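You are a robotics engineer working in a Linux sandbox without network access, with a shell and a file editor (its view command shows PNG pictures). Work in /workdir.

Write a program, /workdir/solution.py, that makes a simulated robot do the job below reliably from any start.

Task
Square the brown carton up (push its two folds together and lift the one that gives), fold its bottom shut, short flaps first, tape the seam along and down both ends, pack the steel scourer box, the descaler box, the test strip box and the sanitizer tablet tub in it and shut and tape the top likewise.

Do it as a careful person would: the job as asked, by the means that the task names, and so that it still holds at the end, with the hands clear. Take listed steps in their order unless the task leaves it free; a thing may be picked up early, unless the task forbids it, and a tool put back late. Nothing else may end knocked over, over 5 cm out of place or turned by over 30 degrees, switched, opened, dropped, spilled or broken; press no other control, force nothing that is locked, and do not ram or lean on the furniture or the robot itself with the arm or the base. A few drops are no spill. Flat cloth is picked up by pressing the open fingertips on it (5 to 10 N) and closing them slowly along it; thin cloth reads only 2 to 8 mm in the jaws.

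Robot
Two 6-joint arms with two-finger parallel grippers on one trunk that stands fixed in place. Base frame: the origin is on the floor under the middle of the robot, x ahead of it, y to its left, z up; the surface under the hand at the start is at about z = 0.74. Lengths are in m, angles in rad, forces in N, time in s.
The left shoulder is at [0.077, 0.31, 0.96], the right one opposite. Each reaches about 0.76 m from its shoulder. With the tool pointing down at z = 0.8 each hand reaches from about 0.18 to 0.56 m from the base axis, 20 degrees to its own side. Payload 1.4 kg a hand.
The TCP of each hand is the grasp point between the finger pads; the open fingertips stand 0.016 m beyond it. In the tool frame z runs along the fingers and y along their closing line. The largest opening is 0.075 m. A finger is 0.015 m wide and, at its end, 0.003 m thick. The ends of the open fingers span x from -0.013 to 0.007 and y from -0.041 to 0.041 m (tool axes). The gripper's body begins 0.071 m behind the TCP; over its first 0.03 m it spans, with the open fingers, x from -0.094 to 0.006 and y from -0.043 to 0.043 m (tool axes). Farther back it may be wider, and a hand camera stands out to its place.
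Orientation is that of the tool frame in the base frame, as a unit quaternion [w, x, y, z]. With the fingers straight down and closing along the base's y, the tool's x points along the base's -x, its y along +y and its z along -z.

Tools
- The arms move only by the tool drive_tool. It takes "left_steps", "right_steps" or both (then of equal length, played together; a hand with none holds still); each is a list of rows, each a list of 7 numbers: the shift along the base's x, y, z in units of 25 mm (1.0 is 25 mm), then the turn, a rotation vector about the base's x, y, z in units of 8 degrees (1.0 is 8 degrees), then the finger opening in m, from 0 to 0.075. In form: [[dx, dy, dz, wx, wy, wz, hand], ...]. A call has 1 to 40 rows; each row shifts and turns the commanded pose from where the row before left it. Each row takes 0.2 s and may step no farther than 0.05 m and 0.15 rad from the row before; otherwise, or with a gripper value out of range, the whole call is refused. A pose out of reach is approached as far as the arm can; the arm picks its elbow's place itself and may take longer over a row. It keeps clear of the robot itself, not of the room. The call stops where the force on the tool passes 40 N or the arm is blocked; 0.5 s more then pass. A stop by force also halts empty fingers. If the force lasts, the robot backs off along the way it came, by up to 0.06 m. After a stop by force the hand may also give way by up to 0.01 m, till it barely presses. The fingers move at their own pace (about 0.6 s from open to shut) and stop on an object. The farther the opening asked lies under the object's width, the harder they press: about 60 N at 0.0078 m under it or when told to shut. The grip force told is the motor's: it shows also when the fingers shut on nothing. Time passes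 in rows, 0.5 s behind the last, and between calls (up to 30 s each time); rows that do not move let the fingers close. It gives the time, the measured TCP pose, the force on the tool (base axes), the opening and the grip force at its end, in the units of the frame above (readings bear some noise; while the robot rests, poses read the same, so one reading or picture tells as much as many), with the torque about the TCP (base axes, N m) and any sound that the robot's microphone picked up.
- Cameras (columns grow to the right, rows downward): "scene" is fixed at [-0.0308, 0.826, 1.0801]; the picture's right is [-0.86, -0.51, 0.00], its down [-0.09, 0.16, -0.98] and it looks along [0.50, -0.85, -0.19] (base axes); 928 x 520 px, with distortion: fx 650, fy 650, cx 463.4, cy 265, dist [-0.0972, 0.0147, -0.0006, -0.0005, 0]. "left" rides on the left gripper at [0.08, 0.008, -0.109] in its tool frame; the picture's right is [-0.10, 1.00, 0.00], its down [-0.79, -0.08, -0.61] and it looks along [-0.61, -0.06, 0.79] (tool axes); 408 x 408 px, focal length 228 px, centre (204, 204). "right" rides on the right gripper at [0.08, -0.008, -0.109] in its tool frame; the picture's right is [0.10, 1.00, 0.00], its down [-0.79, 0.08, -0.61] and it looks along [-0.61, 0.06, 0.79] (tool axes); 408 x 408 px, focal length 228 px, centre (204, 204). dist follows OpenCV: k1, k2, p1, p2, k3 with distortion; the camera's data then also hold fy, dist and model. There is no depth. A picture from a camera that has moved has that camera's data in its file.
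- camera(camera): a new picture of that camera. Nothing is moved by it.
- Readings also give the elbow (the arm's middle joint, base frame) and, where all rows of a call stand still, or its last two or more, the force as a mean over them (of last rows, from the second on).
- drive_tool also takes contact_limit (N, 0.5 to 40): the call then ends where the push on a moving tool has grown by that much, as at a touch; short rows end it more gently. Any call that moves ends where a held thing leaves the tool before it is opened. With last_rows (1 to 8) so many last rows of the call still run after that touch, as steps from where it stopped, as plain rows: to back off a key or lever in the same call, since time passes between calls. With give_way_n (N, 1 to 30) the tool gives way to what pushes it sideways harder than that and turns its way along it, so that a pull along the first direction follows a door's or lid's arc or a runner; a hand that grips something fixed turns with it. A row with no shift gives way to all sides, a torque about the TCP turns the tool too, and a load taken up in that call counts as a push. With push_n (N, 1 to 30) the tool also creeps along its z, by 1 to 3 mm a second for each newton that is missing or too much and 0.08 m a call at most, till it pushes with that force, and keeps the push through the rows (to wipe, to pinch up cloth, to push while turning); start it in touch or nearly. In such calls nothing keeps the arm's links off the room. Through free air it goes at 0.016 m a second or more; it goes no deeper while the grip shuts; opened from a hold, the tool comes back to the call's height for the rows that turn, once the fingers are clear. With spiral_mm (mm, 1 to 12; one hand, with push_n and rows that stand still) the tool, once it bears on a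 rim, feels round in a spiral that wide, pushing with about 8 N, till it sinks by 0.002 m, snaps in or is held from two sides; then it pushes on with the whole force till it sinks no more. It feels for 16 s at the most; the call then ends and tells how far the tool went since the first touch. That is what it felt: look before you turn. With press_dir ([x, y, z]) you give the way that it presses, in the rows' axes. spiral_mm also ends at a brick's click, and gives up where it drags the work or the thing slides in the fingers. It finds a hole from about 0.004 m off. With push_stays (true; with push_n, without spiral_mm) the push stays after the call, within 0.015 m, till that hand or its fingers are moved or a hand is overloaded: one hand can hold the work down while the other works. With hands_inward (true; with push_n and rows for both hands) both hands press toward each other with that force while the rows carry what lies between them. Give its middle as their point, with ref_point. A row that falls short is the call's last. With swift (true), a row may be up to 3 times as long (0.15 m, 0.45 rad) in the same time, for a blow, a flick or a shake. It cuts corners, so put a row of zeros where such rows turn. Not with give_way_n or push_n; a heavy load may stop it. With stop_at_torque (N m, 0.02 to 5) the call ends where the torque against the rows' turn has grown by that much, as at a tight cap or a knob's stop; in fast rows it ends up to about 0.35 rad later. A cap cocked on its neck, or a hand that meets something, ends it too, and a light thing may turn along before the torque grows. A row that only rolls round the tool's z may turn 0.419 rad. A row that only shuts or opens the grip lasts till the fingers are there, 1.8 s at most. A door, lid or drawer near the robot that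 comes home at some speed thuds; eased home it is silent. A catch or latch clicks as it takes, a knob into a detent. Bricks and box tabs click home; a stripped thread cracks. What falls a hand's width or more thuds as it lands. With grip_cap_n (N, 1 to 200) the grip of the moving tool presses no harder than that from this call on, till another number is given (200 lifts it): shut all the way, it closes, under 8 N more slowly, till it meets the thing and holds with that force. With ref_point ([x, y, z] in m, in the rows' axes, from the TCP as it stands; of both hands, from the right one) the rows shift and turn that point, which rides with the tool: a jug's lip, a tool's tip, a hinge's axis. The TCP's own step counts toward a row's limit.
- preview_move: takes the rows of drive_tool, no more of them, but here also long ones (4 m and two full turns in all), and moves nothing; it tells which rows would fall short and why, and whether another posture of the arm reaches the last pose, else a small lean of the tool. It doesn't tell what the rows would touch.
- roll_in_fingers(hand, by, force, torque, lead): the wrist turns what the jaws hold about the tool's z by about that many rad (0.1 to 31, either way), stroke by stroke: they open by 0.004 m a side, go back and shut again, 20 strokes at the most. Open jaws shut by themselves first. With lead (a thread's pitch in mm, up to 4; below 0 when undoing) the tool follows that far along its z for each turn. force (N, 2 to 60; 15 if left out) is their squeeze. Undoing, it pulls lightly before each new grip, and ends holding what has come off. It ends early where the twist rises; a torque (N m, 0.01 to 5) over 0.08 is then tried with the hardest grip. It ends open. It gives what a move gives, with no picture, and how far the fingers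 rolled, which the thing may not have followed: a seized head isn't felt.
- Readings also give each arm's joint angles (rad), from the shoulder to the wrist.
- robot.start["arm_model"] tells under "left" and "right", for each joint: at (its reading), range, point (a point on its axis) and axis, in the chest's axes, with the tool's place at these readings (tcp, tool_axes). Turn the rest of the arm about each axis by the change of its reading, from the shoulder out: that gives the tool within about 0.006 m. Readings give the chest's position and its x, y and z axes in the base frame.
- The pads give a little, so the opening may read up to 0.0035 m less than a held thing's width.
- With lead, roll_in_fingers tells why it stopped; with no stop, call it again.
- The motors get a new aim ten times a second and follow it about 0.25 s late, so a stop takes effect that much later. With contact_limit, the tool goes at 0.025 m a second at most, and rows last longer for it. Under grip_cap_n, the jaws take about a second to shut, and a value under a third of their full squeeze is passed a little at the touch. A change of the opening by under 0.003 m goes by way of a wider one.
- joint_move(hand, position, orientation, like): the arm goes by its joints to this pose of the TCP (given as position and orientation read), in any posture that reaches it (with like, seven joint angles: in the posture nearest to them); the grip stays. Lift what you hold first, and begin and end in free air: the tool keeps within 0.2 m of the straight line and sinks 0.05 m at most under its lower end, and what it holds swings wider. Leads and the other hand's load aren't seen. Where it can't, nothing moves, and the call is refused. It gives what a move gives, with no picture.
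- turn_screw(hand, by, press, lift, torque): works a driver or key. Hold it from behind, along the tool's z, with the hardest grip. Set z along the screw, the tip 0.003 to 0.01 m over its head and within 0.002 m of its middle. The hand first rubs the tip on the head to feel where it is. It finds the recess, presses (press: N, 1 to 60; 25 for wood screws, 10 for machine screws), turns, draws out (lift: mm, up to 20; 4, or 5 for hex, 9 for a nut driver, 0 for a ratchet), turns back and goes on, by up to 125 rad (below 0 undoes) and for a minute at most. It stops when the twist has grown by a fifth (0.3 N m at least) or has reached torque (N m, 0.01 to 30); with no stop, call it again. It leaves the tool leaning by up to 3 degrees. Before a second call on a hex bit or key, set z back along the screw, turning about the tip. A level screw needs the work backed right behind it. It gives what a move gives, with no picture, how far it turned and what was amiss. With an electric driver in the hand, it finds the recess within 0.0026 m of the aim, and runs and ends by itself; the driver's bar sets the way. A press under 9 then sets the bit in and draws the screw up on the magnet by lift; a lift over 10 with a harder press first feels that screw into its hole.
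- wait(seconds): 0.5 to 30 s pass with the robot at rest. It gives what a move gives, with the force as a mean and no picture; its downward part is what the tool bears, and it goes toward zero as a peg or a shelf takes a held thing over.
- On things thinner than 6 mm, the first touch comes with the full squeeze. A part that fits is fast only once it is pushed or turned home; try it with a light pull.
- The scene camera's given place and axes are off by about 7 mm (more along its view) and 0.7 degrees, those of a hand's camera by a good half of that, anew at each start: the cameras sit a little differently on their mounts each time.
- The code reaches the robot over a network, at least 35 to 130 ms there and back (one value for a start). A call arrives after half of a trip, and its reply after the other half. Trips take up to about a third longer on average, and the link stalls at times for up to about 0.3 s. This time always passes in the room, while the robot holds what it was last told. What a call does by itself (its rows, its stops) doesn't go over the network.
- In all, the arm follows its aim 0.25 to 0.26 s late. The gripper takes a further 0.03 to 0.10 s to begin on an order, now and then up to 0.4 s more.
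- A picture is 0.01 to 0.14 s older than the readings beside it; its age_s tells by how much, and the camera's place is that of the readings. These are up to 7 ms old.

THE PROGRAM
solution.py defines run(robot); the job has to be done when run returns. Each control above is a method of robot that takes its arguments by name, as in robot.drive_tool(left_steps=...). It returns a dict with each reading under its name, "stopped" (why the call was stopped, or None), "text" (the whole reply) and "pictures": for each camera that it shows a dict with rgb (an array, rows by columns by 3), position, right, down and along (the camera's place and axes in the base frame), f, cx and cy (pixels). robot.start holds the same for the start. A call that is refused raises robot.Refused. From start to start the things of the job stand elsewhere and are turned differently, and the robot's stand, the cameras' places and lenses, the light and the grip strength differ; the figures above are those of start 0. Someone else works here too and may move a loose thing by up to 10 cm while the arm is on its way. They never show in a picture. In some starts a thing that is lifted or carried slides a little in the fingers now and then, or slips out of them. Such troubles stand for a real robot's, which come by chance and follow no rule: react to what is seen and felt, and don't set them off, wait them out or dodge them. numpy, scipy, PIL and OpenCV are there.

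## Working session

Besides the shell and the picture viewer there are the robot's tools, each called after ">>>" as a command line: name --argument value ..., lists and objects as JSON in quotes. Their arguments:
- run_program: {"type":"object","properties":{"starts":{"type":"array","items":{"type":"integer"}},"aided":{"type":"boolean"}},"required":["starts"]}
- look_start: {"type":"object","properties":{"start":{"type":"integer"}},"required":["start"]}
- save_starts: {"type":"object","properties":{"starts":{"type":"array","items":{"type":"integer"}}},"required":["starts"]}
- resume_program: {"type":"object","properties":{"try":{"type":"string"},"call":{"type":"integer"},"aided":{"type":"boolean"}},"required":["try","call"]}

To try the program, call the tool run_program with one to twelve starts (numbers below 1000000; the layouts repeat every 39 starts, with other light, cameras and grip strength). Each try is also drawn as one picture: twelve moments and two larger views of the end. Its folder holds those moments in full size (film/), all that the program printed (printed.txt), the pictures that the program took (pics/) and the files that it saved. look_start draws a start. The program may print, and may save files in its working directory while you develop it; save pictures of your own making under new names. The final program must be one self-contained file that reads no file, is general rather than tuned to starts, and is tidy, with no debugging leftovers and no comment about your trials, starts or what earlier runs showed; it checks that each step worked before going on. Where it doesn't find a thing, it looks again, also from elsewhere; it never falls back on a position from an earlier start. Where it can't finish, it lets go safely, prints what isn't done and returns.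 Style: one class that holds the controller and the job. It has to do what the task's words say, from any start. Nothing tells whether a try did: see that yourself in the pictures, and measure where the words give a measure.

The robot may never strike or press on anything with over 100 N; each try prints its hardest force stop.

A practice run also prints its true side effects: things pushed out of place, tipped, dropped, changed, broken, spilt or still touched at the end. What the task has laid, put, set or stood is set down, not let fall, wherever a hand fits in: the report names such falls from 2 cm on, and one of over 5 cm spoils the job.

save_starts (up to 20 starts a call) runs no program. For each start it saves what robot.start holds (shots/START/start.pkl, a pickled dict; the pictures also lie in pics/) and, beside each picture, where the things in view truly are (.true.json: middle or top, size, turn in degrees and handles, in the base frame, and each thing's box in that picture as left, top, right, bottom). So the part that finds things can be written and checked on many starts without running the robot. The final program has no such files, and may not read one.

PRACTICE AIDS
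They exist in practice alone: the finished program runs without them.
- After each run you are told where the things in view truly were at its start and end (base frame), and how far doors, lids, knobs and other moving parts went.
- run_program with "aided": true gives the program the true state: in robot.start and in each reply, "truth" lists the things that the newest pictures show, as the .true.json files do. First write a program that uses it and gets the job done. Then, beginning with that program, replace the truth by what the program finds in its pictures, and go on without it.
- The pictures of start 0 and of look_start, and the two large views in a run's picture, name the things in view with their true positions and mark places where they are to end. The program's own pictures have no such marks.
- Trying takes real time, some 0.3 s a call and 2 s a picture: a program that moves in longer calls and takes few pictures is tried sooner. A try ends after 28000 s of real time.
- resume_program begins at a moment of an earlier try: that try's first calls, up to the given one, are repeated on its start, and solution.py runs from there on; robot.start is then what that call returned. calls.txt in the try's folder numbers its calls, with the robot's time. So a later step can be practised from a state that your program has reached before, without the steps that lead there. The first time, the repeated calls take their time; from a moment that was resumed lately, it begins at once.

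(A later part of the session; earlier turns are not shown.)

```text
start 25: the program ran to its end; ended at 1476 s after 690 calls; force stops 0; side effects: none; picture: runs/070_start25/film.png
truly, at the start (base frame, m): brown carton middle [0.306, -0.004, 0.742], turned -81.0 degrees; steel scourer box middle [0.275, 0.208, 0.762], turned 102.0 degrees; brown carton inside top [0.257, -0.011, 0.828], turned -81.0 degrees; descaler box middle [0.639, 0.211, 0.758], turned 98.0 degrees; test strip box middle [0.369, 0.237, 0.753], turned -56.0 degrees; sanitizer tablet tub middle [0.5, 0.185, 0.762], turned -10.0 degrees; brown carton left wall middle [0.301, 0.031, 0.749], turned to 2.0 degrees (shut 90.0, open 0.0); brown carton left bottom flap middle [0.207, 0.016, 0.749], turned to 0.0 degrees (shut 90.0, open 0.0); brown carton front bottom flap middle [0.209, -0.019, 0.742], turned to 0.0 degrees (shut 90.0, open 0.0); blue tea towel middle [0.382, 0.452, 0.764], its own corners [[0.32, 0.548, 0.742], [0.338, 0.417, 0.741], [0.362, 0.35, 0.742], [0.518, 0.531, 0.742]], 27% lying open; brown carton back wall middle [0.333, -0.171, 0.752], turned to 178.0 degrees (shut 90.0, open 0.0); brown carton back bottom flap middle [0.235, -0.187, 0.752], turned to 0.0 degrees (shut 90.0, open 0.0); brown carton left top flap middle [0.394, 0.046, 0.749], turned to 0.0 degrees (shut 90.0, open 0.0); brown carton front top flap middle [0.404, 0.012, 0.742], turned to 0.0 degrees (shut 90.0, open 0.0); brown carton back top flap middle [0.431, -0.156, 0.752], turned to 0.0 degrees (shut 90.0, open 0.0); red tape gun middle [0.413, -0.382, 0.769], turned -3.0 degrees
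truly, at the end (base frame, m): brown carton middle [0.486, -0.17, 0.797], turned -72.0 degrees; brown carton right top flap middle [0.428, -0.272, 0.849], turned to 89.9 degrees (shut 90.0, open 0.0); brown carton back top flap middle [0.362, -0.21, 0.853], turned to 90.0 degrees (shut 90.0, open 0.0); brown carton right wall middle [0.441, -0.313, 0.797], turned to 90.0 degrees (shut 90.0, open 0.0); blue tea towel middle [0.382, 0.452, 0.764], its own corners [[0.32, 0.548, 0.742], [0.338, 0.417, 0.741], [0.362, 0.35, 0.742], [0.518, 0.531, 0.742]], 27% lying open; red tape gun middle [0.421, -0.384, 0.769], turned -4.0 degrees; brown carton front top flap middle [0.445, -0.183, 0.853], turned to 90.2 degrees (shut 90.0, open 0.0); brown carton back wall middle [0.321, -0.223, 0.797], turned to 90.0 degrees (shut 90.0, open 0.0); brown carton left top flap middle [0.379, -0.122, 0.849], turned to 89.9 degrees (shut 90.0, open 0.0)
truly, parts that move: brown carton left wall turns from 90 (shut) to 0 (open) degrees: 2 at the start, 2 to 135 on the way, 90 at the end; brown carton left bottom flap turns from 90 (shut) to 0 (open) degrees: 0 at the start, 0 to 159.5 on the way, 89.7 at the end; brown carton front bottom flap turns from 90 (shut) to 0 (open) degrees: 0 at the start, -1.5 to 90.4 on the way, 90 at the end; brown carton back wall turns from 90 (shut) to 0 (open) degrees: 178 at the start, 45 to 178 on the way, 90 at the end; brown carton back bottom flap turns from 90 (shut) to 0 (open) degrees: 0 at the start, -14.1 to 90.4 on the way, 90 at the end; brown carton left top flap turns from 90 (shut) to 0 (open) degrees: 0 at the start, 0 to 140.3 on the way, 89.9 at the end; brown carton front top flap turns from 90 (shut) to 0 (open) degrees: 0 at the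 start, -3.4 to 90.3 on the way, 90.2 at the end; brown carton back top flap turns from 90 (shut) to 0 (open) degrees: 0 at the start, -11.3 to 90.3 on the way, 90 at the end
261 pack_next Trouble: a move was stopped (out of reach).
282 pack_next Trouble: a move was stopped (out of reach).
303 pack_next Trouble: a move was stopped (out of reach).
430 pack_next Trouble: the item does not come down in its place.
466 pack_next Trouble: the item does not come down in its place.
500 pack_next Trouble: the item does not come down in its place.
done 690

start 30: the program ran to its end; ended at 610 s after 352 calls; force stops 0; side effects: none; picture: runs/070_start30/film.png
truly, at the start (base frame, m): brown carton middle [0.352, -0.081, 0.742], turned -74.0 degrees; steel scourer box middle [0.246, 0.15, 0.762], turned -78.0 degrees; brown carton inside top [0.304, -0.094, 0.828], turned -74.0 degrees; descaler box middle [0.453, 0.109, 0.758], turned -17.0 degrees; test strip box middle [0.33, 0.156, 0.753], turned 104.0 degrees; sanitizer tablet tub middle [0.574, 0.171, 0.762], turned -141.0 degrees; brown carton front bottom flap middle [0.257, -0.108, 0.742], turned to 0.0 degrees (shut 90.0, open 0.0); brown carton left bottom flap middle [0.251, -0.073, 0.749], turned to 0.0 degrees (shut 90.0, open 0.0); brown carton left wall middle [0.342, -0.047, 0.749], turned to 2.0 degrees (shut 90.0, open 0.0); brown carton back bottom flap middle [0.303, -0.271, 0.752], turned to 0.0 degrees (shut 90.0, open 0.0); brown carton back wall middle [0.398, -0.244, 0.752], turned to 178.0 degrees (shut 90.0, open 0.0); blue tea towel middle [0.382, 0.402, 0.764], its own corners [[0.32, 0.498, 0.742], [0.337, 0.367, 0.741], [0.362, 0.301, 0.742], [0.518, 0.482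, 0.742]], 27% lying open; brown carton right bottom flap middle [0.316, -0.304, 0.745], turned to -0.0 degrees (shut 90.0, open 0.0); brown carton left top flap middle [0.434, -0.021, 0.749], turned to 0.0 degrees (shut 90.0, open 0.0); brown carton front top flap middle [0.447, -0.054, 0.742], turned to 0.0 degrees (shut 90.0, open 0.0); brown carton right wall middle [0.408, -0.278, 0.745], turned to 2.0 degrees (shut 90.0, open 0.0)
truly, at the end (base frame, m): brown carton middle [0.377, -0.133, 0.742], turned -76.0 degrees; steel scourer box middle [0.246, 0.15, 0.762], turned -78.0 degrees; brown carton inside top [0.329, -0.145, 0.828], turned -76.0 degrees; descaler box middle [0.455, 0.121, 0.758], turned -24.0 degrees; test strip box middle [0.33, 0.156, 0.753], turned 104.0 degrees; sanitizer tablet tub middle [0.574, 0.171, 0.762], turned -141.0 degrees; brown carton back bottom flap middle [0.32, -0.312, 0.802], turned to 0.7 degrees (shut 90.0, open 0.0); brown carton left top flap middle [0.459, -0.07, 0.774], turned to -0.2 degrees (shut 90.0, open 0.0); brown carton left wall middle [0.367, -0.093, 0.774], turned to 19.5 degrees (shut 90.0, open 0.0); brown carton back wall middle [0.416, -0.288, 0.802], turned to 160.5 degrees (shut 90.0, open 0.0); brown carton right bottom flap middle [0.334, -0.351, 0.77], turned to -0.3 degrees (shut 90.0, open 0.0); brown carton left bottom flap middle [0.275, -0.117, 0.774], turned to 0.2 degrees (shut 90.0, open 0.0); brown carton front bottom flap middle [0.281, -0.157, 0.742], turned to 0.2 degrees (shut 90.0, open 0.0); brown carton front top flap middle [0.473, -0.108, 0.742], turned to 0.5 degrees (shut 90.0, open 0.0); brown carton right wall middle [0.426, -0.327, 0.77], turned to 19.5 degrees (shut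 90.0, open 0.0); brown carton back top flap middle [0.512, -0.264, 0.802], turned to 0.0 degrees (shut 90.0, open 0.0)
truly, parts that move: brown carton front bottom flap turns from 90 (shut) to 0 (open) degrees: 0 at the start, 0 to 4.8 on the way, 0.2 at the end; brown carton left bottom flap turns from 90 (shut) to 0 (open) degrees: 0 at the start, 0 to 1.5 on the way, 0.2 at the end; brown carton left wall turns from 90 (shut) to 0 (open) degrees: 2 at the start, 2 to 135 on the way, 19.5 at the end; brown carton back bottom flap turns from 90 (shut) to 0 (open) degrees: 0 at the start, 0 to 8.8 on the way, 0.7 at the end; brown carton back wall turns from 90 (shut) to 0 (open) degrees: 178 at the start, 45 to 178 on the way, 160.5 at the end; brown carton right bottom flap turns from 90 (shut) to 0 (open) degrees: -0 at the start, -0.8 to -0 on the way, -0.3 at the end; brown carton left top flap turns from 90 (shut) to 0 (open) degrees: 0 at the start, -0.2 to 2.5 on the way, -0.2 at the end; brown carton front top flap turns from 90 (shut) to 0 (open) degrees: 0 at the start, 0 to 0.7 on the way, 0.5 at the end
70 stand_up Trouble: there is no room for the arms.
92 stand_up Trouble: the flap is not in the fingers.
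160 square_up Trouble: the fold does not give.
217 square_up Trouble: the fold does not give.
270 square_up Trouble: the fold does not give.
343 square_up Trouble: the fold does not give.
END 352 turning its bottom up Failed('the carton does not stay square')

start 32: the program ran to its end; ended at 1168 s after 562 calls; force stops 0; side effects: none; picture: runs/070_start32/film.png
truly, at the start (base frame, m): steel scourer box middle [0.241, 0.044, 0.762], turned -86.0 degrees; brown carton inside top [0.281, -0.178, 0.828], turned -65.0 degrees; descaler box middle [0.481, 0.042, 0.758], turned -20.0 degrees; test strip box middle [0.357, 0.085, 0.753], turned 67.0 degrees; sanitizer tablet tub middle [0.632, 0.037, 0.762], turned -92.0 degrees; blue tea towel middle [0.382, 0.302, 0.764], its own corners [[0.32, 0.398, 0.742], [0.337, 0.267, 0.741], [0.362, 0.201, 0.742], [0.518, 0.382, 0.742]], 27% lying open; brown carton left wall middle [0.311, -0.125, 0.749], turned to 2.0 degrees (shut 90.0, open 0.0); brown carton left bottom flap middle [0.226, -0.165, 0.749], turned to 0.0 degrees (shut 90.0, open 0.0); brown carton front bottom flap middle [0.237, -0.199, 0.742], turned to 0.0 degrees (shut 90.0, open 0.0); brown carton left top flap middle [0.397, -0.085, 0.749], turned to 0.0 degrees (shut 90.0, open 0.0); brown carton front top flap middle [0.416, -0.115, 0.742], turned to 0.0 degrees (shut 90.0, open 0.0); brown carton back wall middle [0.398, -0.31, 0.752], turned to 178.0 degrees (shut 90.0, open 0.0); brown carton back bottom flap middle [0.309, -0.352, 0.752], turned to 0.0 degrees (shut 90.0, open 0.0); brown carton right wall middle [0.413, -0.342, 0.745], turned to 2.0 degrees (shut 90.0, open 0.0); brown carton right bottom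 flap middle [0.327, -0.383, 0.745], turned to -0.0 degrees (shut 90.0, open 0.0); brown carton back top flap middle [0.488, -0.269, 0.752], turned to 0.0 degrees (shut 90.0, open 0.0)
truly, at the end (base frame, m): brown carton middle [0.502, -0.165, 0.797], turned -71.0 degrees; brown carton right top flap middle [0.446, -0.269, 0.849], turned to 89.8 degrees (shut 90.0, open 0.0); brown carton back top flap middle [0.379, -0.209, 0.853], turned to 90.1 degrees (shut 90.0, open 0.0); brown carton right wall middle [0.46, -0.309, 0.797], turned to 89.2 degrees (shut 90.0, open 0.0); red tape gun middle [0.403, -0.52, 0.769], turned -1.0 degrees; blue tea towel middle [0.382, 0.302, 0.764], its own corners [[0.32, 0.398, 0.742], [0.337, 0.267, 0.741], [0.362, 0.201, 0.742], [0.518, 0.382, 0.742]], 27% lying open; brown carton back wall middle [0.339, -0.224, 0.797], turned to 90.8 degrees (shut 90.0, open 0.0); brown carton front top flap middle [0.461, -0.179, 0.853], turned to 90.1 degrees (shut 90.0, open 0.0); brown carton left top flap middle [0.395, -0.12, 0.849], turned to 89.8 degrees (shut 90.0, open 0.0)
truly, parts that move: brown carton left wall turns from 90 (shut) to 0 (open) degrees: 2 at the start, 2 to 134.2 on the way, 89.2 at the end; brown carton left bottom flap turns from 90 (shut) to 0 (open) degrees: 0 at the start, 0 to 164.9 on the way, 89.7 at the end; brown carton front bottom flap turns from 90 (shut) to 0 (open) degrees: 0 at the start, -1.4 to 90.5 on the way, 90 at the end; brown carton left top flap turns from 90 (shut) to 0 (open) degrees: 0 at the start, -0.1 to 141 on the way, 89.8 at the end; brown carton front top flap turns from 90 (shut) to 0 (open) degrees: 0 at the start, -0.9 to 90.3 on the way, 90.1 at the end; brown carton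 back wall turns from 90 (shut) to 0 (open) degrees: 178 at the start, 45.8 to 178 on the way, 90.8 at the end; brown carton back bottom flap turns from 90 (shut) to 0 (open) degrees: 0 at the start, -13.2 to 90.4 on the way, 90 at the end; brown carton right wall turns from 90 (shut) to 0 (open) degrees: 2 at the start, 2 to 134.2 on the way, 89.2 at the end
70 stand_up Trouble: there is no room for the arms.
429 tape_seam Trouble: tape is missing on the seam.
445 tape_seam Trouble: tape is missing on the seam.
done 562

start 37: the program ran to its end; ended at 1101 s after 542 calls; force stops 0; side effects: none; picture: runs/070_start37/film.png
truly, at the start (base frame, m): brown carton middle [0.407, -0.02, 0.742], turned -66.0 degrees; steel scourer box middle [0.335, 0.198, 0.762], turned 70.0 degrees; brown carton inside top [0.362, -0.04, 0.828], turned -66.0 degrees; descaler box middle [0.487, 0.2, 0.758], turned -79.0 degrees; test strip box middle [0.415, 0.21, 0.753], turned -94.0 degrees; sanitizer tablet tub middle [0.576, 0.108, 0.762], turned 119.0 degrees; brown carton front bottom flap middle [0.317, -0.06, 0.742], turned to 0.0 degrees (shut 90.0, open 0.0); brown carton left bottom flap middle [0.306, -0.026, 0.749], turned to 0.0 degrees (shut 90.0, open 0.0); brown carton back bottom flap middle [0.385, -0.215, 0.752], turned to 0.0 degrees (shut 90.0, open 0.0); brown carton left wall middle [0.393, 0.012, 0.749], turned to 2.0 degrees (shut 90.0, open 0.0); brown carton right bottom flap middle [0.403, -0.246, 0.745], turned to -0.0 degrees (shut 90.0, open 0.0); brown carton back wall middle [0.476, -0.175, 0.752], turned to 178.0 degrees (shut 90.0, open 0.0); brown carton right wall middle [0.49, -0.208, 0.745], turned to 2.0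 degrees (shut 90.0, open 0.0); brown carton left top flap middle [0.48, 0.05, 0.749], turned to 0.0 degrees (shut 90.0, open 0.0); brown carton front top flap middle [0.498, 0.02, 0.742], turned to 0.0 degrees (shut 90.0, open 0.0); brown carton back top flap middle [0.566, -0.136, 0.752], turned to 0.0 degrees (shut 90.0, open 0.0)
truly, at the end (base frame, m): brown carton middle [0.48, -0.153, 0.797], turned -68.0 degrees; brown carton right top flap middle [0.428, -0.259, 0.849], turned to 89.9 degrees (shut 90.0, open 0.0); brown carton back top flap middle [0.359, -0.202, 0.853], turned to 90.1 degrees (shut 90.0, open 0.0); brown carton right wall middle [0.444, -0.299, 0.797], turned to 89.3 degrees (shut 90.0, open 0.0); blue tea towel middle [0.432, 0.452, 0.764], its own corners [[0.37, 0.548, 0.742], [0.388, 0.417, 0.741], [0.412, 0.35, 0.742], [0.568, 0.531, 0.742]], 27% lying open; red tape gun middle [0.431, -0.383, 0.769], turned 0.0 degrees; brown carton front top flap middle [0.439, -0.169, 0.853], turned to 90.2 degrees (shut 90.0, open 0.0); brown carton back wall middle [0.319, -0.218, 0.797], turned to 90.7 degrees (shut 90.0, open 0.0); brown carton left top flap middle [0.371, -0.112, 0.849], turned to 89.9 degrees (shut 90.0, open 0.0); brown carton back bottom flap middle [0.359, -0.202, 0.742], turned to 90.0 degrees (shut 90.0, open 0.0)
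truly, parts that move: brown carton front bottom flap turns from 90 (shut) to 0 (open) degrees: 0 at the start, -1.4 to 90.5 on the way, 90 at the end; brown carton left bottom flap turns from 90 (shut) to 0 (open) degrees: 0 at the start, 0 to 165.8 on the way, 89.7 at the end; brown carton back bottom flap turns from 90 (shut) to 0 (open) degrees: 0 at the start, -14.6 to 90.3 on the way, 90 at the end; brown carton left wall turns from 90 (shut) to 0 (open) degrees: 2 at the start, 2 to 135 on the way, 89.3 at the end; brown carton right bottom flap turns from 90 (shut) to 0 (open) degrees: -0 at the start, -0 to 153.6 on the way, 89.7 at the end; brown carton back wall turns from 90 (shut) to 0 (open) degrees: 178 at the start, 45 to 178 on the way, 90.7 at the end; brown carton right wall turns from 90 (shut) to 0 (open) degrees: 2 at the start, 2 to 135 on the way, 89.3 at the end; brown carton left top flap turns from 90 (shut) to 0 (open) degrees: 0 at the start, 0 to 139.6 on the way, 89.9 at the end
done 542
```

```bash
cd /workdir
awk '/== 2/,0' runs/070_start1/log.txt | head -60 | cut -c1-200; echo; awk '/== 2/,0' runs/070_start30/log.txt | head -70 | cut -c1-200
```

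```text
== 2 squaring the carton up
   40 plan plan_squaring 0.000859 -0.0299 -0.105 7.28 -31 -0.0739 17.3 -39.9 0 5 0 5 | 0.01 0.5s 
   42 square_up 1 2 l [-4, -1, -1] r [-1, -1, 0]
   51 found [-7, 5, -1] [0, 5, -1] h [752, -4]
   52 square_up 3 8 l [-3, -3, 4] r [-2, 5, -8]
   53 square_up 8 11 l [-3, 0, 1] r [1, 0, -6]
   53 span [1]
   54 square_up 11 12 l [-4, 1, -1] r [1, -2, -3]
   55 square_up 12 13 l [-4, 1, -1] r [0, -3, -2]
   56 square_up 13 14 l [-10, 8, -12] r [1, -2, -1]
   57 square_up 14 15 l [-10, 6, -12] r [1, -3, 0]
   58 square_up 15 16 l [-7, 2, -9] r [-3, 0, 3]
   59 square_up 16 17 l [0, -2, -1] r [-5, -2, 6]
   60 square_up 17 18 l [-2, -2, -1] r [-7, 0, 6]
   61 square_up 18 19 l [-2, -2, -1] r [0, 3, -2]
   62 square_up 19 20 l [-3, -2, -2] r [3, -14, -4]
   64 square_up 20 None l [-3, -1, -1] r [-1, 9, -3]
   69 carton True 0 0.84 1.2s at [386, -155] [-75, -90, 93] [0, 0, -1, 0] moved [-4, -20] 3
   69    true: err [2, -9] [-1, 1] z 0 {'left wall': 92}
CK 3 69 t=156
== 3 turning its bottom up
   70 plan stand_up -0.0234 52.5 27 | 0.78 0.7s l things [2, 13] 0.8; l platform [0, 15] 0.6
   72 stand_up 1 2 l [-2, 1, -2]
   74 stand_up 2 9 l [10, 1, 7]
   75 stand_up 9 10 l [7, -1, 7]
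   77 stand_up 10 None l [2, -2, -1]
   81 carton True 0 0.82 1.2s at [391, -182] [-74, -180, 78] [4, 8, -4, 0] moved [1, 18] 1
   81    true: err [3, -6] [0, 0] z -1 {'left wall': 78}
CK 4 81 t=184
== 4 folding its bottom shut
   81 plan fold_short_flaps 31.5 -0.0687 -0.184 78.4 -1.4 10.2 25 -58.4 17.8 78.7 -26.8 -9.09 | 0.06 0.7s 
   83 fold_short_flaps 1 8 l [10, -6, 51] r [29, 5, 53]
   85 fold_short_flaps 8 None l [-1, -3, -2] r [2, 2, 1]
   85 FAILED fold_short_flaps a short flap does not go down [('fold_short_flaps', 1301)]
   92 carton True 0 0.87 1.5s at [406, -240] [-21, -180, 46] [5, 9, -5, 1] moved [15, -58] 53
   92    true: err [3, -8] [0, 0] z -1 {'left wall': 45}
   92 plan fold_short_flaps 33.8 -0.646 17.3 51.4 1.1 -65.8 40 -80 -28.7 76 -80 -36.6 | 4.51 6.1s r joints [11, 3] 4.5; l things [7, 15] 2.0
   92 FAILED fold_short_flaps there is no room for the arms [('fold_short_flaps', 1294), ('planned', 780)]
   99 carton True 0 0.9 1.5s at [409, -241] [-21, -180, 45] [4, 5, -5, 1] moved [2, -1] 0
   99    true: err [5, -9] [0, 0] z -1 {'left wall': 45}
   99 plan fold_short_flaps 24.8 -23 27.5 65.7 -20.6 -7.65 21.5 -80 -120 69.5 -80 81.3 | 6.04 7.3s r joints [2, 5] 6.0; r jumps [2, 5] 4.3
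   99 FAILED fold_short_flaps there is no room for the arms [('fold_short_flaps', 1294), ('planned', 780)]
   106 carton True 0 0.91 1.6s at [409, -241] [-21, -180, 46] [4, 3, -5, 1] moved [0, 0] 0
   106    true: err [5, -8] [0, 0] z -1 {'left wall': 45}
   106 plan fold_short_flaps 44.4 -0.656 23.9 38.9 -12.9 -66.2 39.5 -80 -29.5 76 -80 -36.3 | 4.55 5.6s r joints [11, 3] 4.5; r things [9, 30] 2.0
   106 FAILED fold_short_flaps there is no room for the arms [('fold_short_flaps', 1294), ('planned', 780)]
   113 carton True 0 0.89 1.6s at [408, -241] [-21, -180, 46] [5, 2, -5, 1] moved [0, 0] 0
   113    true: err [5, -8] [0, 0] z -1 {'left wall': 45}
   113 plan fold_short_flaps 44.7 -0.754 23.8 38.8 -13.1 -66.1 40.2 -80 -30.1 75.9 -80 -36.3 | 4.54 6.0s r joints [11, 3] 4.5; r things [9, 30] 1.9
   113 FAILED fold_short_flaps there is no room for the arms [('fold_short_flaps', 1294), ('planned', 780)]
   120 carton True 0 0.91 1.6s at [409, -240] [-21, -180, 46] [4, 2, -5, 1] moved [1, 1] 0
   120    true: err [6, -7] [0, 0] z -1 {'left wall': 45}
   120 plan fold_short_flaps 32.3 -1.77 19.3 51.3 0.65 -66.4 40.8 -80 -30.8 75.7 -80 -36.1 | 4.59 5.7s r joints [11, 3] 4.6; l things [7, 15] 2.0
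   120 FAILED fold_short_flaps there is no room for the arms [('fold_short_flaps', 1294), ('planned', 780)]
   127 carton True 0 0.92 1.6s at [410, -239] [-21, -180, 46] [4, 2, -6, 1] moved [1, 0] 0
   127    true: err [7, -7] [0, 0] z -1 {'left wall': 45}
Traceback (most recent call last):
  File "solution.py", line 1942, in run
    try: script(j); print('done', j.robot.n)
         ~~~~~~^^^

== 2 squaring the carton up
   39 plan plan_squaring 0.00647 -0.019 -0.0839 7.7 -31 13.6 6.27 -35.4 0 5 0 5 | 0.06 0.5s 
   41 square_up 1 2 l [-4, 0, -1] r [-1, 0, 0]
   51 found [-7, 7, -1] [-3, 8, 0] h [753, -3]
   52 square_up 6 8 l [1, -3, 2] r [-3, 3, -6]
   53 square_up 8 11 l [0, -1, 0] r [0, -2, -3]
   53 span [1]
   54 square_up 11 12 l [0, -1, 0] r [0, -4, -2]
   55 square_up 12 13 l [0, -1, 0] r [-1, -1, 1]
   56 square_up 13 14 l [-4, 7, -9] r [0, -3, 0]
   57 square_up 14 15 l [-6, 5, -10] r [-1, -1, 2]
   58 square_up 15 16 l [-4, 2, -7] r [-2, -1, 3]
   59 square_up 16 17 l [0, 0, -1] r [-3, 2, 4]
   60 square_up 17 18 l [-4, -1, -1] r [-5, 3, 3]
   61 square_up 18 19 l [-4, -1, -1] r [-3, -2, -6]
   62 square_up 19 20 l [-4, -1, -1] r [0, -16, -3]
   64 square_up 20 None l [-2, 0, -1] r [-7, 4, -2]
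   69 carton True 0 0.85 1.2s at [356, -95] [-74, -90, 93] [0, 1, 0, 1] moved [4, -14] 0
   69    true: err [1, 0] [0, 0] z 0 {'left wall': 92}
   69 item steel sc True find_carton [190, 173] 176 SIDE moved [-56, 19] err [-56, 23] 74
CK 3 69 t=154
== 3 turning its bottom up
   70 plan stand_up -0.0766 60 27 | 1.23 1.2s l posts [0, 41] 1.2; l things [2, 13] 1.0
   70 FAILED stand_up there is no room for the arms [('stand_up', 1217), ('planned', 780)]
   77 carton True 0 0.85 1.3s at [356, -94] [-74, -90, 93] [-1, 0, 1, 2] moved [0, 1] 0
   77    true: err [1, 1] [0, 0] z 0 {'left wall': 92}
   77 plan carry_carton 26.6 26.1 31.4 -44.3 10.8 35 -45 0 | 0.08 0.4s 
   79 carry_carton 1 2 l [-3, 5, -5] r [-4, -1, 0]
   80 carry_carton 2 4 l [1, -1, 4] r [2, -2, 0]
   81 carry_carton 4 9 l [-6, -2, 3] r [0, -1, -3]
   82 carry_carton 9 12 l [-2, 2, -7] r [-1, 0, 0]
   83 carry_carton 12 None l [0, -1, 0] r [-1, 1, -3]
   87 carton True 0 0.97 0.7s at [390, -201] [-72, -90, 85] [0, -1, 0, 1] moved [0, -1] 2
   87    true: err [2, 0] [1, 0] z 0 {'left wall': 84}
   88 plan stand_up -0.00347 59 21 | 0.54 0.8s 
   90 stand_up 1 2 l [-4, -11, 23]
   92 FAILED stand_up the flap is not in the fingers [('stand_up', 1225)]
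   100 carton True 0 0.97 1.2s at [399, -218] [-73, -90, 69] [0, -2, 0, 1] moved [9, -17] -1
   100    true: err [0, 0] [1, 0] z 0 {'left wall': 70}
   100 plan plan_squaring -0.000833 -0.03 2.13e-17 13 -31 -2.39e-17 18 -40 -0.689 8.83 -2.31 17.8 | 0.06 0.5s 
   102 square_up 1 2 l [0, 2, -1] r [-1, 0, -3]
   112 found [-3, 14, -1] [-7, 5, 3] h [915, -14]
   113 square_up 6 8 l [2, -2, 2] r [-22, 14, -17]
   114 square_up 8 11 l [3, -3, 2] r [-22, 15, -17]
   114 span [-24]
   115 square_up 0 None l [2, -3, 2] r [-21, 15, -16]
   122 found [2, -1, 0] [-8, 7, -5] h [912, -16]
   123 square_up 6 8 l [2, -3, 1] r [-23, 17, -17]
   124 square_up 8 11 l [2, -3, 1] r [-24, 18, -17]
   124 span [-27]
   125 square_up 0 None l [2, -3, 1] r [-24, 18, -17]
   134 found [2, -2, 0] [-10, 3, -4] h [909, -17]
   135 square_up 6 8 l [-1, -1, 0] r [-25, 11, -17]
   136 square_up 8 11 l [-1, -1, 0] r [-25, 12, -17]
   136 span [-19]
   137 square_up 0 None l [0, -1, 1] r [-24, 12, -16]
   144 found [-1, 0, 0] [-9, 3, 2] h [906, -12]
   145 square_up 6 8 l [0, -1, 0] r [-19, 10, -12]
   146 square_up 8 11 l [0, -1, 0] r [-20, 11, -13]
   146 span [-17]
   147 square_up 0 None l [1, -1, 1] r [-20, 11, -13]
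   156 found [1, -1, 1] [-10, 4, -7] h [903, -17]
   157 square_up 6 8 l [0, 0, 0] r [-22, 12, -14]
   158 square_up 8 11 l [0, 0, 0] r [-22, 12, -14]
   158 span [-18]
   159 square_up 0 None l [0, 0, 0] r [-22, 12, -14]
   160 FAILED square_up the fold does not give [('square_up', 1188)]
   169 carton True 0 0.91 1.8s at [410, -234] [-74, -90, 42] [0, -2, -1, -1] moved [10, -15] -1
   169    true: err [2, 1] [0, 0] z 0 {'left wall': 43}
   169 plan plan_squaring -0.0013 -0.03 -5.65e-18 13 -31 1.4e-18 18 -40 -1.58 14 -1.41 13.1 | 0.06 0.5s 
```

```bash
cd /workdir; for s in 0 1 5 8 13 16 19 25 32 37; do echo "--$s"; awk '/== 2/,/== 4/' runs/070_start$s/log.txt | grep -E "true: err|plan stand_up|stand_up 1 2|stand_up 2 9|stand_up 9 10|carton True" | cut -c1-130 | sed 's/carton True 0//; s/  */ /g' | cut -d' ' -f3- | tr '\n' '|'; echo; done
```

```text
--0
0.84 1.1s at [486, -115] [-87, -90, 92] [0, 0, 0, 1] moved [-6, -7] 2|true: err [1, 5] [1, 0] z 0 {'left wall': 93}|plan stand_up -0.0431 51.2 15 | 0.06 0.1s |stand_up 1 2 l [0, -1, 3]|stand_up 2 9 l [5, 1, 0]|stand_up 9 10 l [3, 0, 3]|0.91 1.3s at [400, -185] [-74, -180, 86] [1, 0, 0, 0] moved [0, 15] 1|true: err [2, 5] [0, 0] z -1 {'left wall': 86}|
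--1
0.84 1.2s at [386, -155] [-75, -90, 93] [0, 0, -1, 0] moved [-4, -20] 3|true: err [2, -9] [-1, 1] z 0 {'left wall': 92}|plan stand_up -0.0234 52.5 27 | 0.78 0.7s l things [2, 13] 0.8; l platform [0, 15] 0.6|stand_up 1 2 l [-2, 1, -2]|stand_up 2 9 l [10, 1, 7]|stand_up 9 10 l [7, -1, 7]|0.82 1.2s at [391, -182] [-74, -180, 78] [4, 8, -4, 0] moved [1, 18] 1|true: err [3, -6] [0, 0] z -1 {'left wall': 78}|
--5
0.87 1.1s at [476, -15] [-111, -90, 93] [0, 0, -1, 2] moved [-16, -23] 1|true: err [1, -3] [0, 0] z 0 {'left wall': 93}|plan stand_up -0.0416 51.1 15.7 | 0.05 0.1s |stand_up 1 2 l [-1, -1, 0]|stand_up 2 9 l [4, 1, -1]|stand_up 9 10 l [4, -1, -1]|0.95 1.2s at [402, -185] [-74, -180, 80] [0, 0, 1, 1] moved [2, 15] 0|true: err [1, -2] [0, -1] z -1 {'left wall': 81}|
--8
0.79 1.3s at [389, -179] [-87, -90, 93] [-1, -4, 1, 0] moved [-4, -16] 3|true: err [3, 1] [1, 1] z 0 {'left wall': 93}|plan stand_up -0.0409 50.2 20.1 | 0.26 0.1s |stand_up 1 2 l [0, 0, 2]|stand_up 2 9 l [7, 1, 1]|stand_up 9 10 l [6, 0, 4]|0.87 1.3s at [393, -187] [-74, -180, 87] [1, -1, 1, 0] moved [3, 13] 1|true: err [4, 1] [0, 0] z -1 {'left wall': 87}|
--13
0.89 1.1s at [391, -199] [-72, -90, 88] [0, -1, 0, -1] moved [1, -14] 2|true: err [0, 1] [0, 0] z 0 {'left wall': 88}|plan stand_up -0.00919 60 20.7 | 0.55 0.8s |stand_up 1 2 l [1, 1, -1]|stand_up 2 9 l [6, 0, 2]|stand_up 9 10 l [5, -1, 4]|0.91 1.4s at [394, -197] [-73, -180, 84] [1, 0, -1, 0] moved [4, 3] 1|true: err [1, 0] [0, 0] z -1 {'left wall': 84}|
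--16
0.79 1.2s at [466, -104] [-82, -90, 93] [0, 2, 2, 0] moved [-2, -20] 2|true: err [1, 2] [0, 1] z 0 {'left wall': 92}|plan stand_up -0.0506 55.8 15 | 0.08 0.3s |stand_up 1 2 l [-2, 0, 6]|stand_up 2 9 l [5, 2, 3]|stand_up 9 10 l [5, 0, 4]|0.89 1.2s at [413, -201] [-74, -180, 81] [0, 0, 0, 0] moved [0, 21] 1|true: err [3, 2] [0, 0] z -1 {'left wall': 81}|
--19
0.81 1.1s at [412, -90] [-68, -90, 93] [0, 0, -1, 1] moved [-1, -17] 2|true: err [1, -4] [0, 0] z 0 {'left wall': 92}|plan stand_up -0.0146 54.2 19.9 | 0.42 0.1s |stand_up 1 2 l [-2, 1, 0]|stand_up 2 9 l [7, 1, 4]|stand_up 9 10 l [5, 0, 7]|0.88 1.3s at [391, -180] [-74, -180, 79] [1, 0, 1, 0] moved [1, 20] 1|true: err [2, -3] [0, 0] z -1 {'left wall': 79}|
--25
0.84 1.2s at [390, -26] [-79, -90, 93] [0, 0, -1, 1] moved [0, -25] 3|true: err [3, 3] [0, 0] z 0 {'left wall': 93}|plan stand_up -0.04 50.4 18.9 | 0.15 0.1s |stand_up 1 2 l [-2, 1, 1]|stand_up 2 9 l [5, 0, 2]|stand_up 9 10 l [4, 0, 6]|0.88 1.3s at [389, -171] [-75, -180, 75] [-1, 5, 2, 1] moved [-1, 22] 0|true: err [0, 2] [-1, -4] z -1 {'left wall': 79}|
--32
0.81 1.1s at [376, -162] [-67, -90, 91] [0, 0, 0, -1] moved [16, -10] -2|true: err [0, 4] [0, 1] z -1 {'left wall': 91}|plan stand_up -0.0122 60 26.2 | 1.18 1.1s l posts [0, 43] 1.2; l things [2, 13] 0.9|0.82 1.1s at [375, -162] [-68, -90, 91] [0, 0, -1, 0] moved [-1, 0] 0|true: err [-1, 4] [-1, 1] z -1 {'left wall': 91}|0.91 0.9s at [395, -204] [-71, -90, 86] [0, 1, 0, -1] moved [5, -4] 4|true: err [-1, 4] [0, 1] z 0 {'left wall': 85}|plan stand_up -0.00925 60 19.1 | 0.65 0.8s l posts [0, 45] 0.7; l things [2, 15] 0.3|stand_up 1 2 l [0, 2, -1]|stand_up 2 9 l [7, 1, 2]|stand_up 9 10 l [5, 0, 4]|0.92 1.2s at [395, -192] [-74, -180, 82] [1, 0, 0, 1] moved [5, 8] 0|true: err [-1, 4] [0, 0] z -1 {'left wall':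 82}|
--37
0.8 1.2s at [421, -47] [-64, -90, 93] [0, -1, 0, 1] moved [9, -24] 3|true: err [2, -4] [0, 0] z 0 {'left wall': 92}|plan stand_up -0.0211 55.2 19.1 | 0.23 0.1s |stand_up 1 2 l [1, 1, 1]|stand_up 2 9 l [5, -2, 3]|stand_up 9 10 l [5, -1, 6]|0.88 1.4s at [387, -181] [-73, -180, 79] [1, 0, 0, 4] moved [-3, 19] 1|true: err [1, -4] [0, 0] z -1 {'left wall': 80}|
```

```bash
cd /workdir; ls runs/070_start1/ | head -20; ls runs/070_start1/film; sed -n 68,86p runs/070_start1/calls.txt | cut -c1-200; cat tmp/v4.py; cat mont.py | head -30
```

```text
calls.txt
ck_1.pkl
ck_2.pkl
ck_3.pkl
ck_4.pkl
film
film.png
log.txt
pics
printed.txt
solution.py
true_0069.pkl
true_0081.pkl
true_0092.pkl
true_0099.pkl
true_0106.pkl
true_0113.pkl
true_0120.pkl
true_0127.pkl
view_0003.pkl
00_0s.png
01_16s.png
02_43s.png
03_65s.png
04_88s.png
05_113s.png
06_137s.png
07_169s.png
08_198s.png
09_231s.png
10_260s.png
11_287s.png
68 156.4 s camera
69 157.8 s camera
70 161.0 s drive_tool
71 169.1 s drive_tool
72 170.5 s drive_tool
73 172.2 s drive_tool
74 176.6 s drive_tool
75 177.4 s drive_tool
76 178.9 s drive_tool
77 180.3 s drive_tool
78 184.1 s drive_tool
79 184.2 s camera
80 184.2 s camera
81 185.5 s camera
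82 192.2 s drive_tool
83 198.4 s drive_tool
84 206.9 s wait
85 211.3 s drive_tool
86 212.1 s drive_tool
exec(open('/workdir/tmp/ds.py').read())
ims=[]
for a in sys.argv[1:]:
    run,n=a.split(':'); v=load(f'runs/{run}/view_{int(n):04d}.pkl'); im=flip(v['rgb']); cv2.putText(im,a[4:]+' '+v['tag'],(5,20),0,.6,(255,255,0),2); ims.append(im)
    print(a,{k[:8]:(mm(t['centre']),t['yaw'],t.get('tilt')) for k,t in v['truth'].items() if k in ITEMS or 'gun' in k})
ims+= [0*ims[0]]*(-len(ims)%4)
cv2.imwrite('tmp/o.png',np.vstack([np.hstack(ims[k:k+4]) for k in range(0,len(ims),4)])[...,::-1])
import sys,glob
from PIL import Image, ImageDraw
# mont.py out scale cols files...
out,sc,cols=sys.argv[1],float(sys.argv[2]),int(sys.argv[3])
ims=[(f,Image.open(f).convert('RGB')) for f in sys.argv[4:]]
ims=[(f,(i.rotate(180) if i.size[0]==i.size[1] else i)) for f,i in ims]
H=int(max(i.size[1] for f,i in ims)*sc)
ims=[(f,i.resize((int(i.size[0]*sc),int(i.size[1]*sc)),Image.LANCZOS)) for f,i in ims]
rows=[ims[k:k+cols] for k in range(0,len(ims),cols)]
W=Image.new('RGB',(max(sum(i.size[0] for f,i in r) for r in rows),sum(max(i.size[1] for f,i in r) for r in rows)))
y=0
for r in rows:
    x=0
    for f,i in r:
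        W.paste(i,(x,y)); ImageDraw.Draw(W).text((x+3,y+3),f.split('/')[-1][:-4],fill=(255,255,0)); x+=i.size[0]
    y+=max(i.size[1] for f,i in r)
W.save(out)
```

```bash
cd /workdir; awk '/== 1/,/== 2/' runs/070_start5/log.txt | cut -c1-220; awk '/== 8/,0' runs/070_start5/log.txt | head -75| cut -c1-220 | sed 's/left top/lt/; s/right top/rt/; s/front top/ft/; s/back top/bt/; s/left wall/lw/'
```

```text
== 1 laying the tape gun ready
   29 gun True take_gun [490, -398] -1 moved [3, -2] err [-2, -4] -1 tilt 0
  >> 39  right hand out of reach, approached as far as the arm can: row 1 (row 1: the arm can't take that pose from this posture; short by 0.0 m and 0.052 rad)
   41 FAILED stand_gun a move was stopped (out of reach) [('stand_gun', 1429), ('put_gun', 1419), ('move', 1922), ('move', 594), ('play', 649)]
   47 gun True take_gun [394, -576] 42 moved [-5, -2] err [-14, -7] 0 tilt 0
CK 2 58 t=112
== 2 squaring the carton up
== 8 folding its top shut
   445 plan fold_short_flaps 32.7 -1.68 6.93 67.9 -5.91 13.6 37.2 -33.8 -5.9 71.5 -28.4 -14.6 | 0.03 0.9s 
   447 fold_short_flaps 1 8 l [0, 1, -1] r [-3, -1, -2]
   449 fold_short_flaps 8 None l [-2, -6, -3] r [-1, 2, 0]
   453 carton True 0 0.89 1.2s at [419, -201] [-71, -360, 88] [-1, 90, -2, 90] moved [-1, 1] 0
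   453    true: err [0, -3] [0, 0] z -1 {'front b': 90, 'left b': 90, 'lt': 83, 'lw': 88, 'right b': 90, 'rt': 84}
   453 plan fold_long_flaps -0.0288 18 -33.8 20.4 43.4 -26.4 -6.27 44.7 -60 -0.844 43.3 -27.4 -31.6 | 0.08 1.2s 
   455 fold_long_flaps 1 2 l [1, 2, -9] r [-10, 0, -7]
  >> 472 stopped in row 4 (left hand): the arm was blocked (hand on something outside); the commanded pose is now the measured one
   474 FAILED fold_long_flaps a move was stopped (stopped in row 4 (left hand): the arm was blocked (hand on something outside); the commanded pose is now the measured one) [('fold_long_flaps', 1327), ('push', 1858), ('p
   483 carton True 0 0.86 2.2s at [420, -197] [-72, -360, 90] [22, 90, 43, 90] moved [2, 3] -1
   483    true: err [-1, -3] [-1, 0] z -1 {'bt': 21, 'ft': 42, 'left b': 90, 'lt': 87, 'lw': 90, 'right b': 90, 'rt': 86}
   483 plan fold_long_flaps -0.0273 15.3 -33.5 17.9 46.1 -17.5 -23.2 44.4 -60.1 -1.89 46.4 -30.6 -23.1 | 0.06 1.1s 
   485 fold_long_flaps 1 2 l [-3, 0, -8] r [-2, 0, -2]
   494 push True 8 calls l [33, 15, 1] [-0.0, -0.0, -3.8] r [-8, -4, -5] [0.0, 0.0, -3.5]
   496 fold_long_flaps 10 None l [2, 0, 2] r [0, 1, 1]
   500 carton True 0 0.85 2.0s at [388, -201] [-64, -360, 90] [21, 90, 51, 90] moved [-32, -4] 8
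   500    true: err [0, -3] [0, 0] z -1 {'bt': 21, 'ft': 51, 'left b': 90, 'lt': 88, 'lw': 90, 'rt': 87}
   500 plan fold_long_flaps -0.0217 31.6 -36.9 5.57 46.3 -22 -25.3 43.8 -60.3 -3.29 45.6 -31.6 -20.5 | 0.02 0.9s 
   502 fold_long_flaps 1 2 l [-2, 1, -5] r [-4, 0, -2]
   511 push True 8 calls l [27, 20, -5] [-0.0, -0.0, -3.5] r [-10, -7, -6] [0.0, 0.0, -3.5]
   513 fold_long_flaps 10 None l [2, -2, 2] r [0, 0, -2]
   517 carton True 0 0.87 2.1s at [360, -211] [-58, -360, 90] [22, 90, 54, 90] moved [-29, -10] 6
   517    true: err [-1, -3] [0, 0] z -1 {'bt': 21, 'ft': 53, 'lt': 88, 'lw': 90, 'rt': 87}
   517 plan carry_carton 34.1 0.0368 31.4 -46.6 15.6 35 -45 0 | 0.98 2.7s l platform [1, 37] 1.0; l things [6, 11] 0.1
   519 carry_carton 1 2 l [-1, 7, -6] r [-5, 1, -2]
   520 carry_carton 2 4 l [2, 4, -1] r [0, -3, -4]
   521 carry_carton 4 9 l [-5, 5, -7] r [-4, -1, -8]
   522 carry_carton 9 12 l [-4, 1, -7] r [-1, 2, -2]
   523 carry_carton 12 None l [-1, -1, -2] r [-3, 2, -4]
   527 carton True 0 0.85 0.3s at [397, -202] [-74, -360, 90] [22, 90, 53, 90] moved [-2, -2] 0
   527    true: err [0, -4] [0, 0] z -1 {'bt': 21, 'ft': 53, 'left b': 90, 'lt': 88, 'lw': 90, 'rt': 87}
   527 plan fold_long_flaps -0.0298 18.3 -33.3 18.7 45 -22.4 -19.7 44.4 -56.4 -6.93 45.5 -30.4 -23.7 | 0.06 0.8s 
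   529 fold_long_flaps 1 2 l [-2, 1, -4] r [-4, -2, -3]
   538 push True 8 calls l [27, 14, -5] [-0.0, -0.0, -3.5] r [-5, -3, -6] [0.0, 0.0, -3.5]
   540 fold_long_flaps 10 None l [2, -1, 1] r [0, -1, -2]
   544 carton True 0 0.88 2.0s at [360, -209] [-66, -360, 90] [21, 90, 52, 90] moved [-37, -7] 9
   544    true: err [0, -4] [-1, 1] z -1 {'bt': 21, 'ft': 53, 'lt': 88, 'lw': 90, 'rt': 87}
   544 plan carry_carton 30.5 37 30.6 -45 14.8 35 -45 0 | 0.03 0.3s 
   546 carry_carton 1 2 l [1, 2, -1] r [-1, -1, -1]
   547 carry_carton 2 4 l [1, 3, 3] r [1, -3, -2]
   548 carry_carton 4 9 l [-3, 4, 0] r [-4, -2, -6]
   549 carry_carton 9 12 l [-5, 3, -9] r [-2, -1, -1]
   550 carry_carton 12 None l [-1, 0, 0] r [0, 1, -2]
   554 carton True 0 0.83 0.3s at [399, -204] [-75, -360, 90] [22, 90, 54, 90] moved [-1, -4] 0
   554    true: err [-1, -4] [-1, 0] z -1 {'bt': 21, 'ft': 53, 'left b': 90, 'lt': 88, 'lw': 90, 'rt': 87}
   554 plan fold_long_flaps -0.0291 16.2 -33.2 18 43.2 -23.5 -17 45.1 -56 -5.17 43.8 -31 -24.8 | 0.06 1.0s 
   556 fold_long_flaps 1 2 l [-3, 1, -7] r [-3, -1, -3]
   566 push True 8 calls l [27, 14, -4] [-0.0, -0.0, -3.5] r [-7, -3, -6] [0.0, 0.0, -3.5]
   568 fold_long_flaps 10 None l [2, -1, 1] r [0, -1, -2]
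   572 carton True 0 0.84 2.2s at [366, -209] [-68, -360, 90] [21, 90, 53, 90] moved [-33, -5] 7
   572    true: err [0, -3] [-1, 0] z -1 {'back b': 90, 'bt': 21, 'front b': 90, 'ft': 53, 'left b': 90, 'lt': 88, 'lw': 90, 'rt': 87}
   572 plan fold_long_flaps -0.0215 31.2 -36.3 4.39 47.1 -21.1 -26.4 44.1 -57.2 -6.54 46.3 -31.7 -20.6 | 0.02 1.0s 
   574 fold_long_flaps 1 2 l [-2, 0, -2] r [-5, -1, -4]
   583 push True 8 calls l [26, 17, -4] [-0.0, -0.0, -3.5] r [-4, -5, -6] [0.0, 0.0, -3.5]
   585 fold_long_flaps 10 None l [3, -3, 6] r [-1, 2, -2]
   589 carton True 0 0.87 2.3s at [336, -220] [-64, -360, 90] [21, 90, 53, 90] moved [-30, -11] 3
   589    true: err [0, -4] [0, 1] z -1 {'back b': 90, 'bt': 21, 'front b': 90, 'ft': 53, 'lt': 88, 'lw': 90, 'rt': 87}
Traceback (most recent call last):
  File "solution.py", line 1942, in run
    try: script(j); print('done', j.robot.n)
         ~~~~~~^^^
  File "solution.py", line 1945, in script
    def script(j): j.chain()
                   ~~~~~~~^^
  File "solution.py", line 1929, in chain
    s.stage = name; print('==', k, name, file=LOG); step(*a); s.ck(k + 1)
                                                    ~~~~^^^^
  File "solution.py", line 1745, in fold_flaps
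    raise Failed('the flaps do not stay folded')
<run_path>.Failed: the flaps do not stay folded
```

```bash
cd /workdir; for s in 13 19 25 32 37; do echo "--$s"; awk '/== 8/,/== 9/' runs/070_start$s/log.txt | grep -E "true: err|push|short_flaps 1 8" | sed "s/left top/lt/; s/right top/rt/; s/front top/ft/; s/back top/bt/; s/left wall/lw/; s/'[a-z]* b': [0-9]*,* *//g" | cut -c1-150; done;  for s in 0 5 8 13 16 19 25 32 37; do echo "--$s"; awk '/== 4/,/== 5/' runs/070_start$s/log.txt | grep -E "true: err|push|short_flaps 1 8|moved" | sed "s/left wall/lw/; s/carton True.*moved/mv/; s/true: err.*z -*[0-9]//; s/fold_short_flaps//; s/'//g" | cut -c7-120 | tr '\n' '|'; echo; done
```

```text
--13
   355 fold_short_flaps 1 8 l [0, 1, -4] r [0, 0, -2]
   361    true: err [1, 0] [1, 0] z -1 {'lt': 85, 'lw': 88, 'rt': 84}
   378 push True 13 calls l [6, 6, -8] [-0.1, -0.0, -6.4] r [-10, -2, -3] [0.0, 0.0, -3.6]
   384    true: err [-1, 1] [1, 0] z -1 {'bt': 52, 'ft': 50, 'lt': 88, 'lw': 89, 'rt': 88}
--19
   369 fold_short_flaps 1 8 l [2, 4, -1] r [4, 1, 3]
   375    true: err [2, -4] [0, 0] z -1 {'lt': 83, 'lw': 88, 'rt': 84}
   392 push True 13 calls l [-2, 11, -5] [-0.0, -0.0, -5.3] r [-1, 1, 0] [0.1, 0.0, -6.0]
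   398    true: err [3, -3] [0, 0] z -1 {'bt': 52, 'ft': 48, 'lt': 87, 'lw': 90, 'rt': 88}
--25
   536 fold_short_flaps 1 8 l [1, 2, -2] r [0, 0, 0]
   542    true: err [2, 3] [0, 0] z -1 {'lt': 84, 'lw': 90, 'rt': 84}
   556 push True 10 calls l [8, 10, -5] [-0.1, -0.0, -6.7] r [-8, -5, -4] [0.0, 0.0, -5.3]
   562    true: err [2, 3] [-1, 0] z -1 {'bt': 52, 'ft': 52, 'lt': 88, 'lw': 90, 'rt': 88}
--32
   374 fold_short_flaps 1 8 l [2, 4, -2] r [-5, -3, -3]
   380    true: err [-1, 5] [-1, 0] z -1 {'lt': 85, 'lw': 88, 'rt': 84}
   398 push True 14 calls l [-3, 9, -8] [-0.0, -0.0, -5.2] r [-3, -3, -1] [0.0, 0.0, -4.1]
   404    true: err [-1, 5] [-1, 0] z -1 {'bt': 52, 'ft': 49, 'lt': 88, 'lw': 89, 'rt': 88}
--37
   388 fold_short_flaps 1 8 l [0, 2, -1] r [1, 1, -3]
   394    true: err [0, -4] [-1, 0] z -1 {'lt': 84, 'lw': 88, 'rt': 84}
   411 push True 13 calls l [0, 7, -6] [-0.1, -0.0, -5.9] r [-19, -3, -7] [0.0, 0.0, -4.5]
   417    true: err [1, -4] [-1, 0] z -1 {'bt': 52, 'ft': 52, 'lt': 88, 'lw': 89, 'rt': 88}
--0
 1 8 l [1, 6, -2] r [0, -4, -2]|mv [2, -2] 0|    {left b: 102, lw: 88, right b: 102}|push True 9 calls l [-5, 3, -2] [-0.0, -0.0, -5.1] r [-4, 1, 0] [0.0, 0.0, -4.7]| mv [6, 3] 0|     {back b: 53, front b: 50, left b: 101, lw: 88, right b: 101}|
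--5
  1 8 l [3, -1, 2] r [0, -5, 1]| mv [7, -3] 1|     {left b: 100, lw: 88, right b: 95}| push True 12 calls l [1, 10, -8] [-0.0, -0.0, -3.5] r [-4, -2, -3] [0.0, 0.0, -3.5]| mv [65, 11] 1|     {back b: 35, front b: 15, left b: 100, lw: 88, right b: 91}| mv [7, 3] 2|     {back b: 35, front b: 15, left b: 100, lw: 89, right b: 91}| push True 12 calls l [6, 1, 0] [-0.1, -0.0, -6.6] r [-3, -3, -2] [0.0, 0.0, -4.6]| mv [4, 2] 0|     {back b: 52, front b: 52, left b: 100, lw: 88, right b: 91}|
--8
 1 8 l [2, 3, -2] r [-3, -2, -2]|mv [3, -3] 1|    {left b: 104, lw: 88, right b: 104}| push True 10 calls l [-3, 3, -5] [-0.1, -0.0, -6.7] r [-5, 2, -1] [0.0, 0.0, -5.0]| mv [7, 3] 0|     {back b: 52, front b: 50, left b: 102, lw: 88, right b: 98}|
--13
 1 8 l [0, 4, -3] r [1, -4, -1]|mv [7, -6] -1|    {left b: 104, lw: 88, right b: 104}| push True 10 calls l [2, -1, 0] [-0.0, -0.0, -3.5] r [-3, -1, -2] [0.1, 0.0, -6.3]| mv [8, 2] 0|     {back b: 52, front b: 52, left b: 101, lw: 88, right b: 94}|
--16
 1 8 l [3, -3, 5] r [0, -4, 0]|mv [14, -7] 3|    {left b: 99, lw: 88, right b: 91}| push True 10 calls l [-2, 3, -2] [-0.0, -0.0, -4.8] r [-3, 1, -1] [0.0, 0.0, -5.0]| mv [7, 3] 0|     {back b: 52, front b: 50, left b: 98, lw: 88, right b: 91}|
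--19
 1 8 l [2, -4, 3] r [-1, -3, 1]|mv [18, -4] 5|    {left b: 99, lw: 88, right b: 91}| push True 10 calls l [-2, 2, 0] [-0.0, -0.0, -3.6] r [0, 1, 2] [0.0, 0.0, -5.4]| mv [4, 2] 0|     {back b: 53, front b: 51, left b: 99, lw: 88, right b: 91}|
--25
 1 8 l [8, -2, 5] r [0, -4, 3]|mv [17, 2] 8|    {back top: 4, left b: 97, lw: 92, right b: 88}| push True 10 calls l [5, 2, 5] [-0.0, -0.0, -3.9] r [-4, 1, -2] [0.1, 0.0, -6.2]| mv [6, 2] 0|     {back b: 49, back top: 5, front b: 52, left b: 97, lw: 91, right b: 88}|
--32
  1 8 l [2, 3, -2] r [-1, -3, -1]| mv [8, -4] 1|     {left b: 103, lw: 88, right b: 102}| push True 11 calls l [-7, 5, -5] [-0.1, -0.0, -6.8] r [-3, 0, 0] [0.0, 0.0, -4.5]| mv [6, 4] 0|     {back b: 53, front b: 52, left b: 100, lw: 88, right b: 94}|
--37
 1 8 l [1, -1, 1] r [3, -3, -2]|mv [9, -6] -1|    {left b: 101, lw: 88, right b: 98}| push True 10 calls l [2, -1, 4] [-0.0, -0.0, -3.5] r [1, 3, 0] [0.0, 0.0, -5.4]| mv [5, 2] 0|     {back b: 52, front b: 50, left b: 101, lw: 88, right b: 93}|
```

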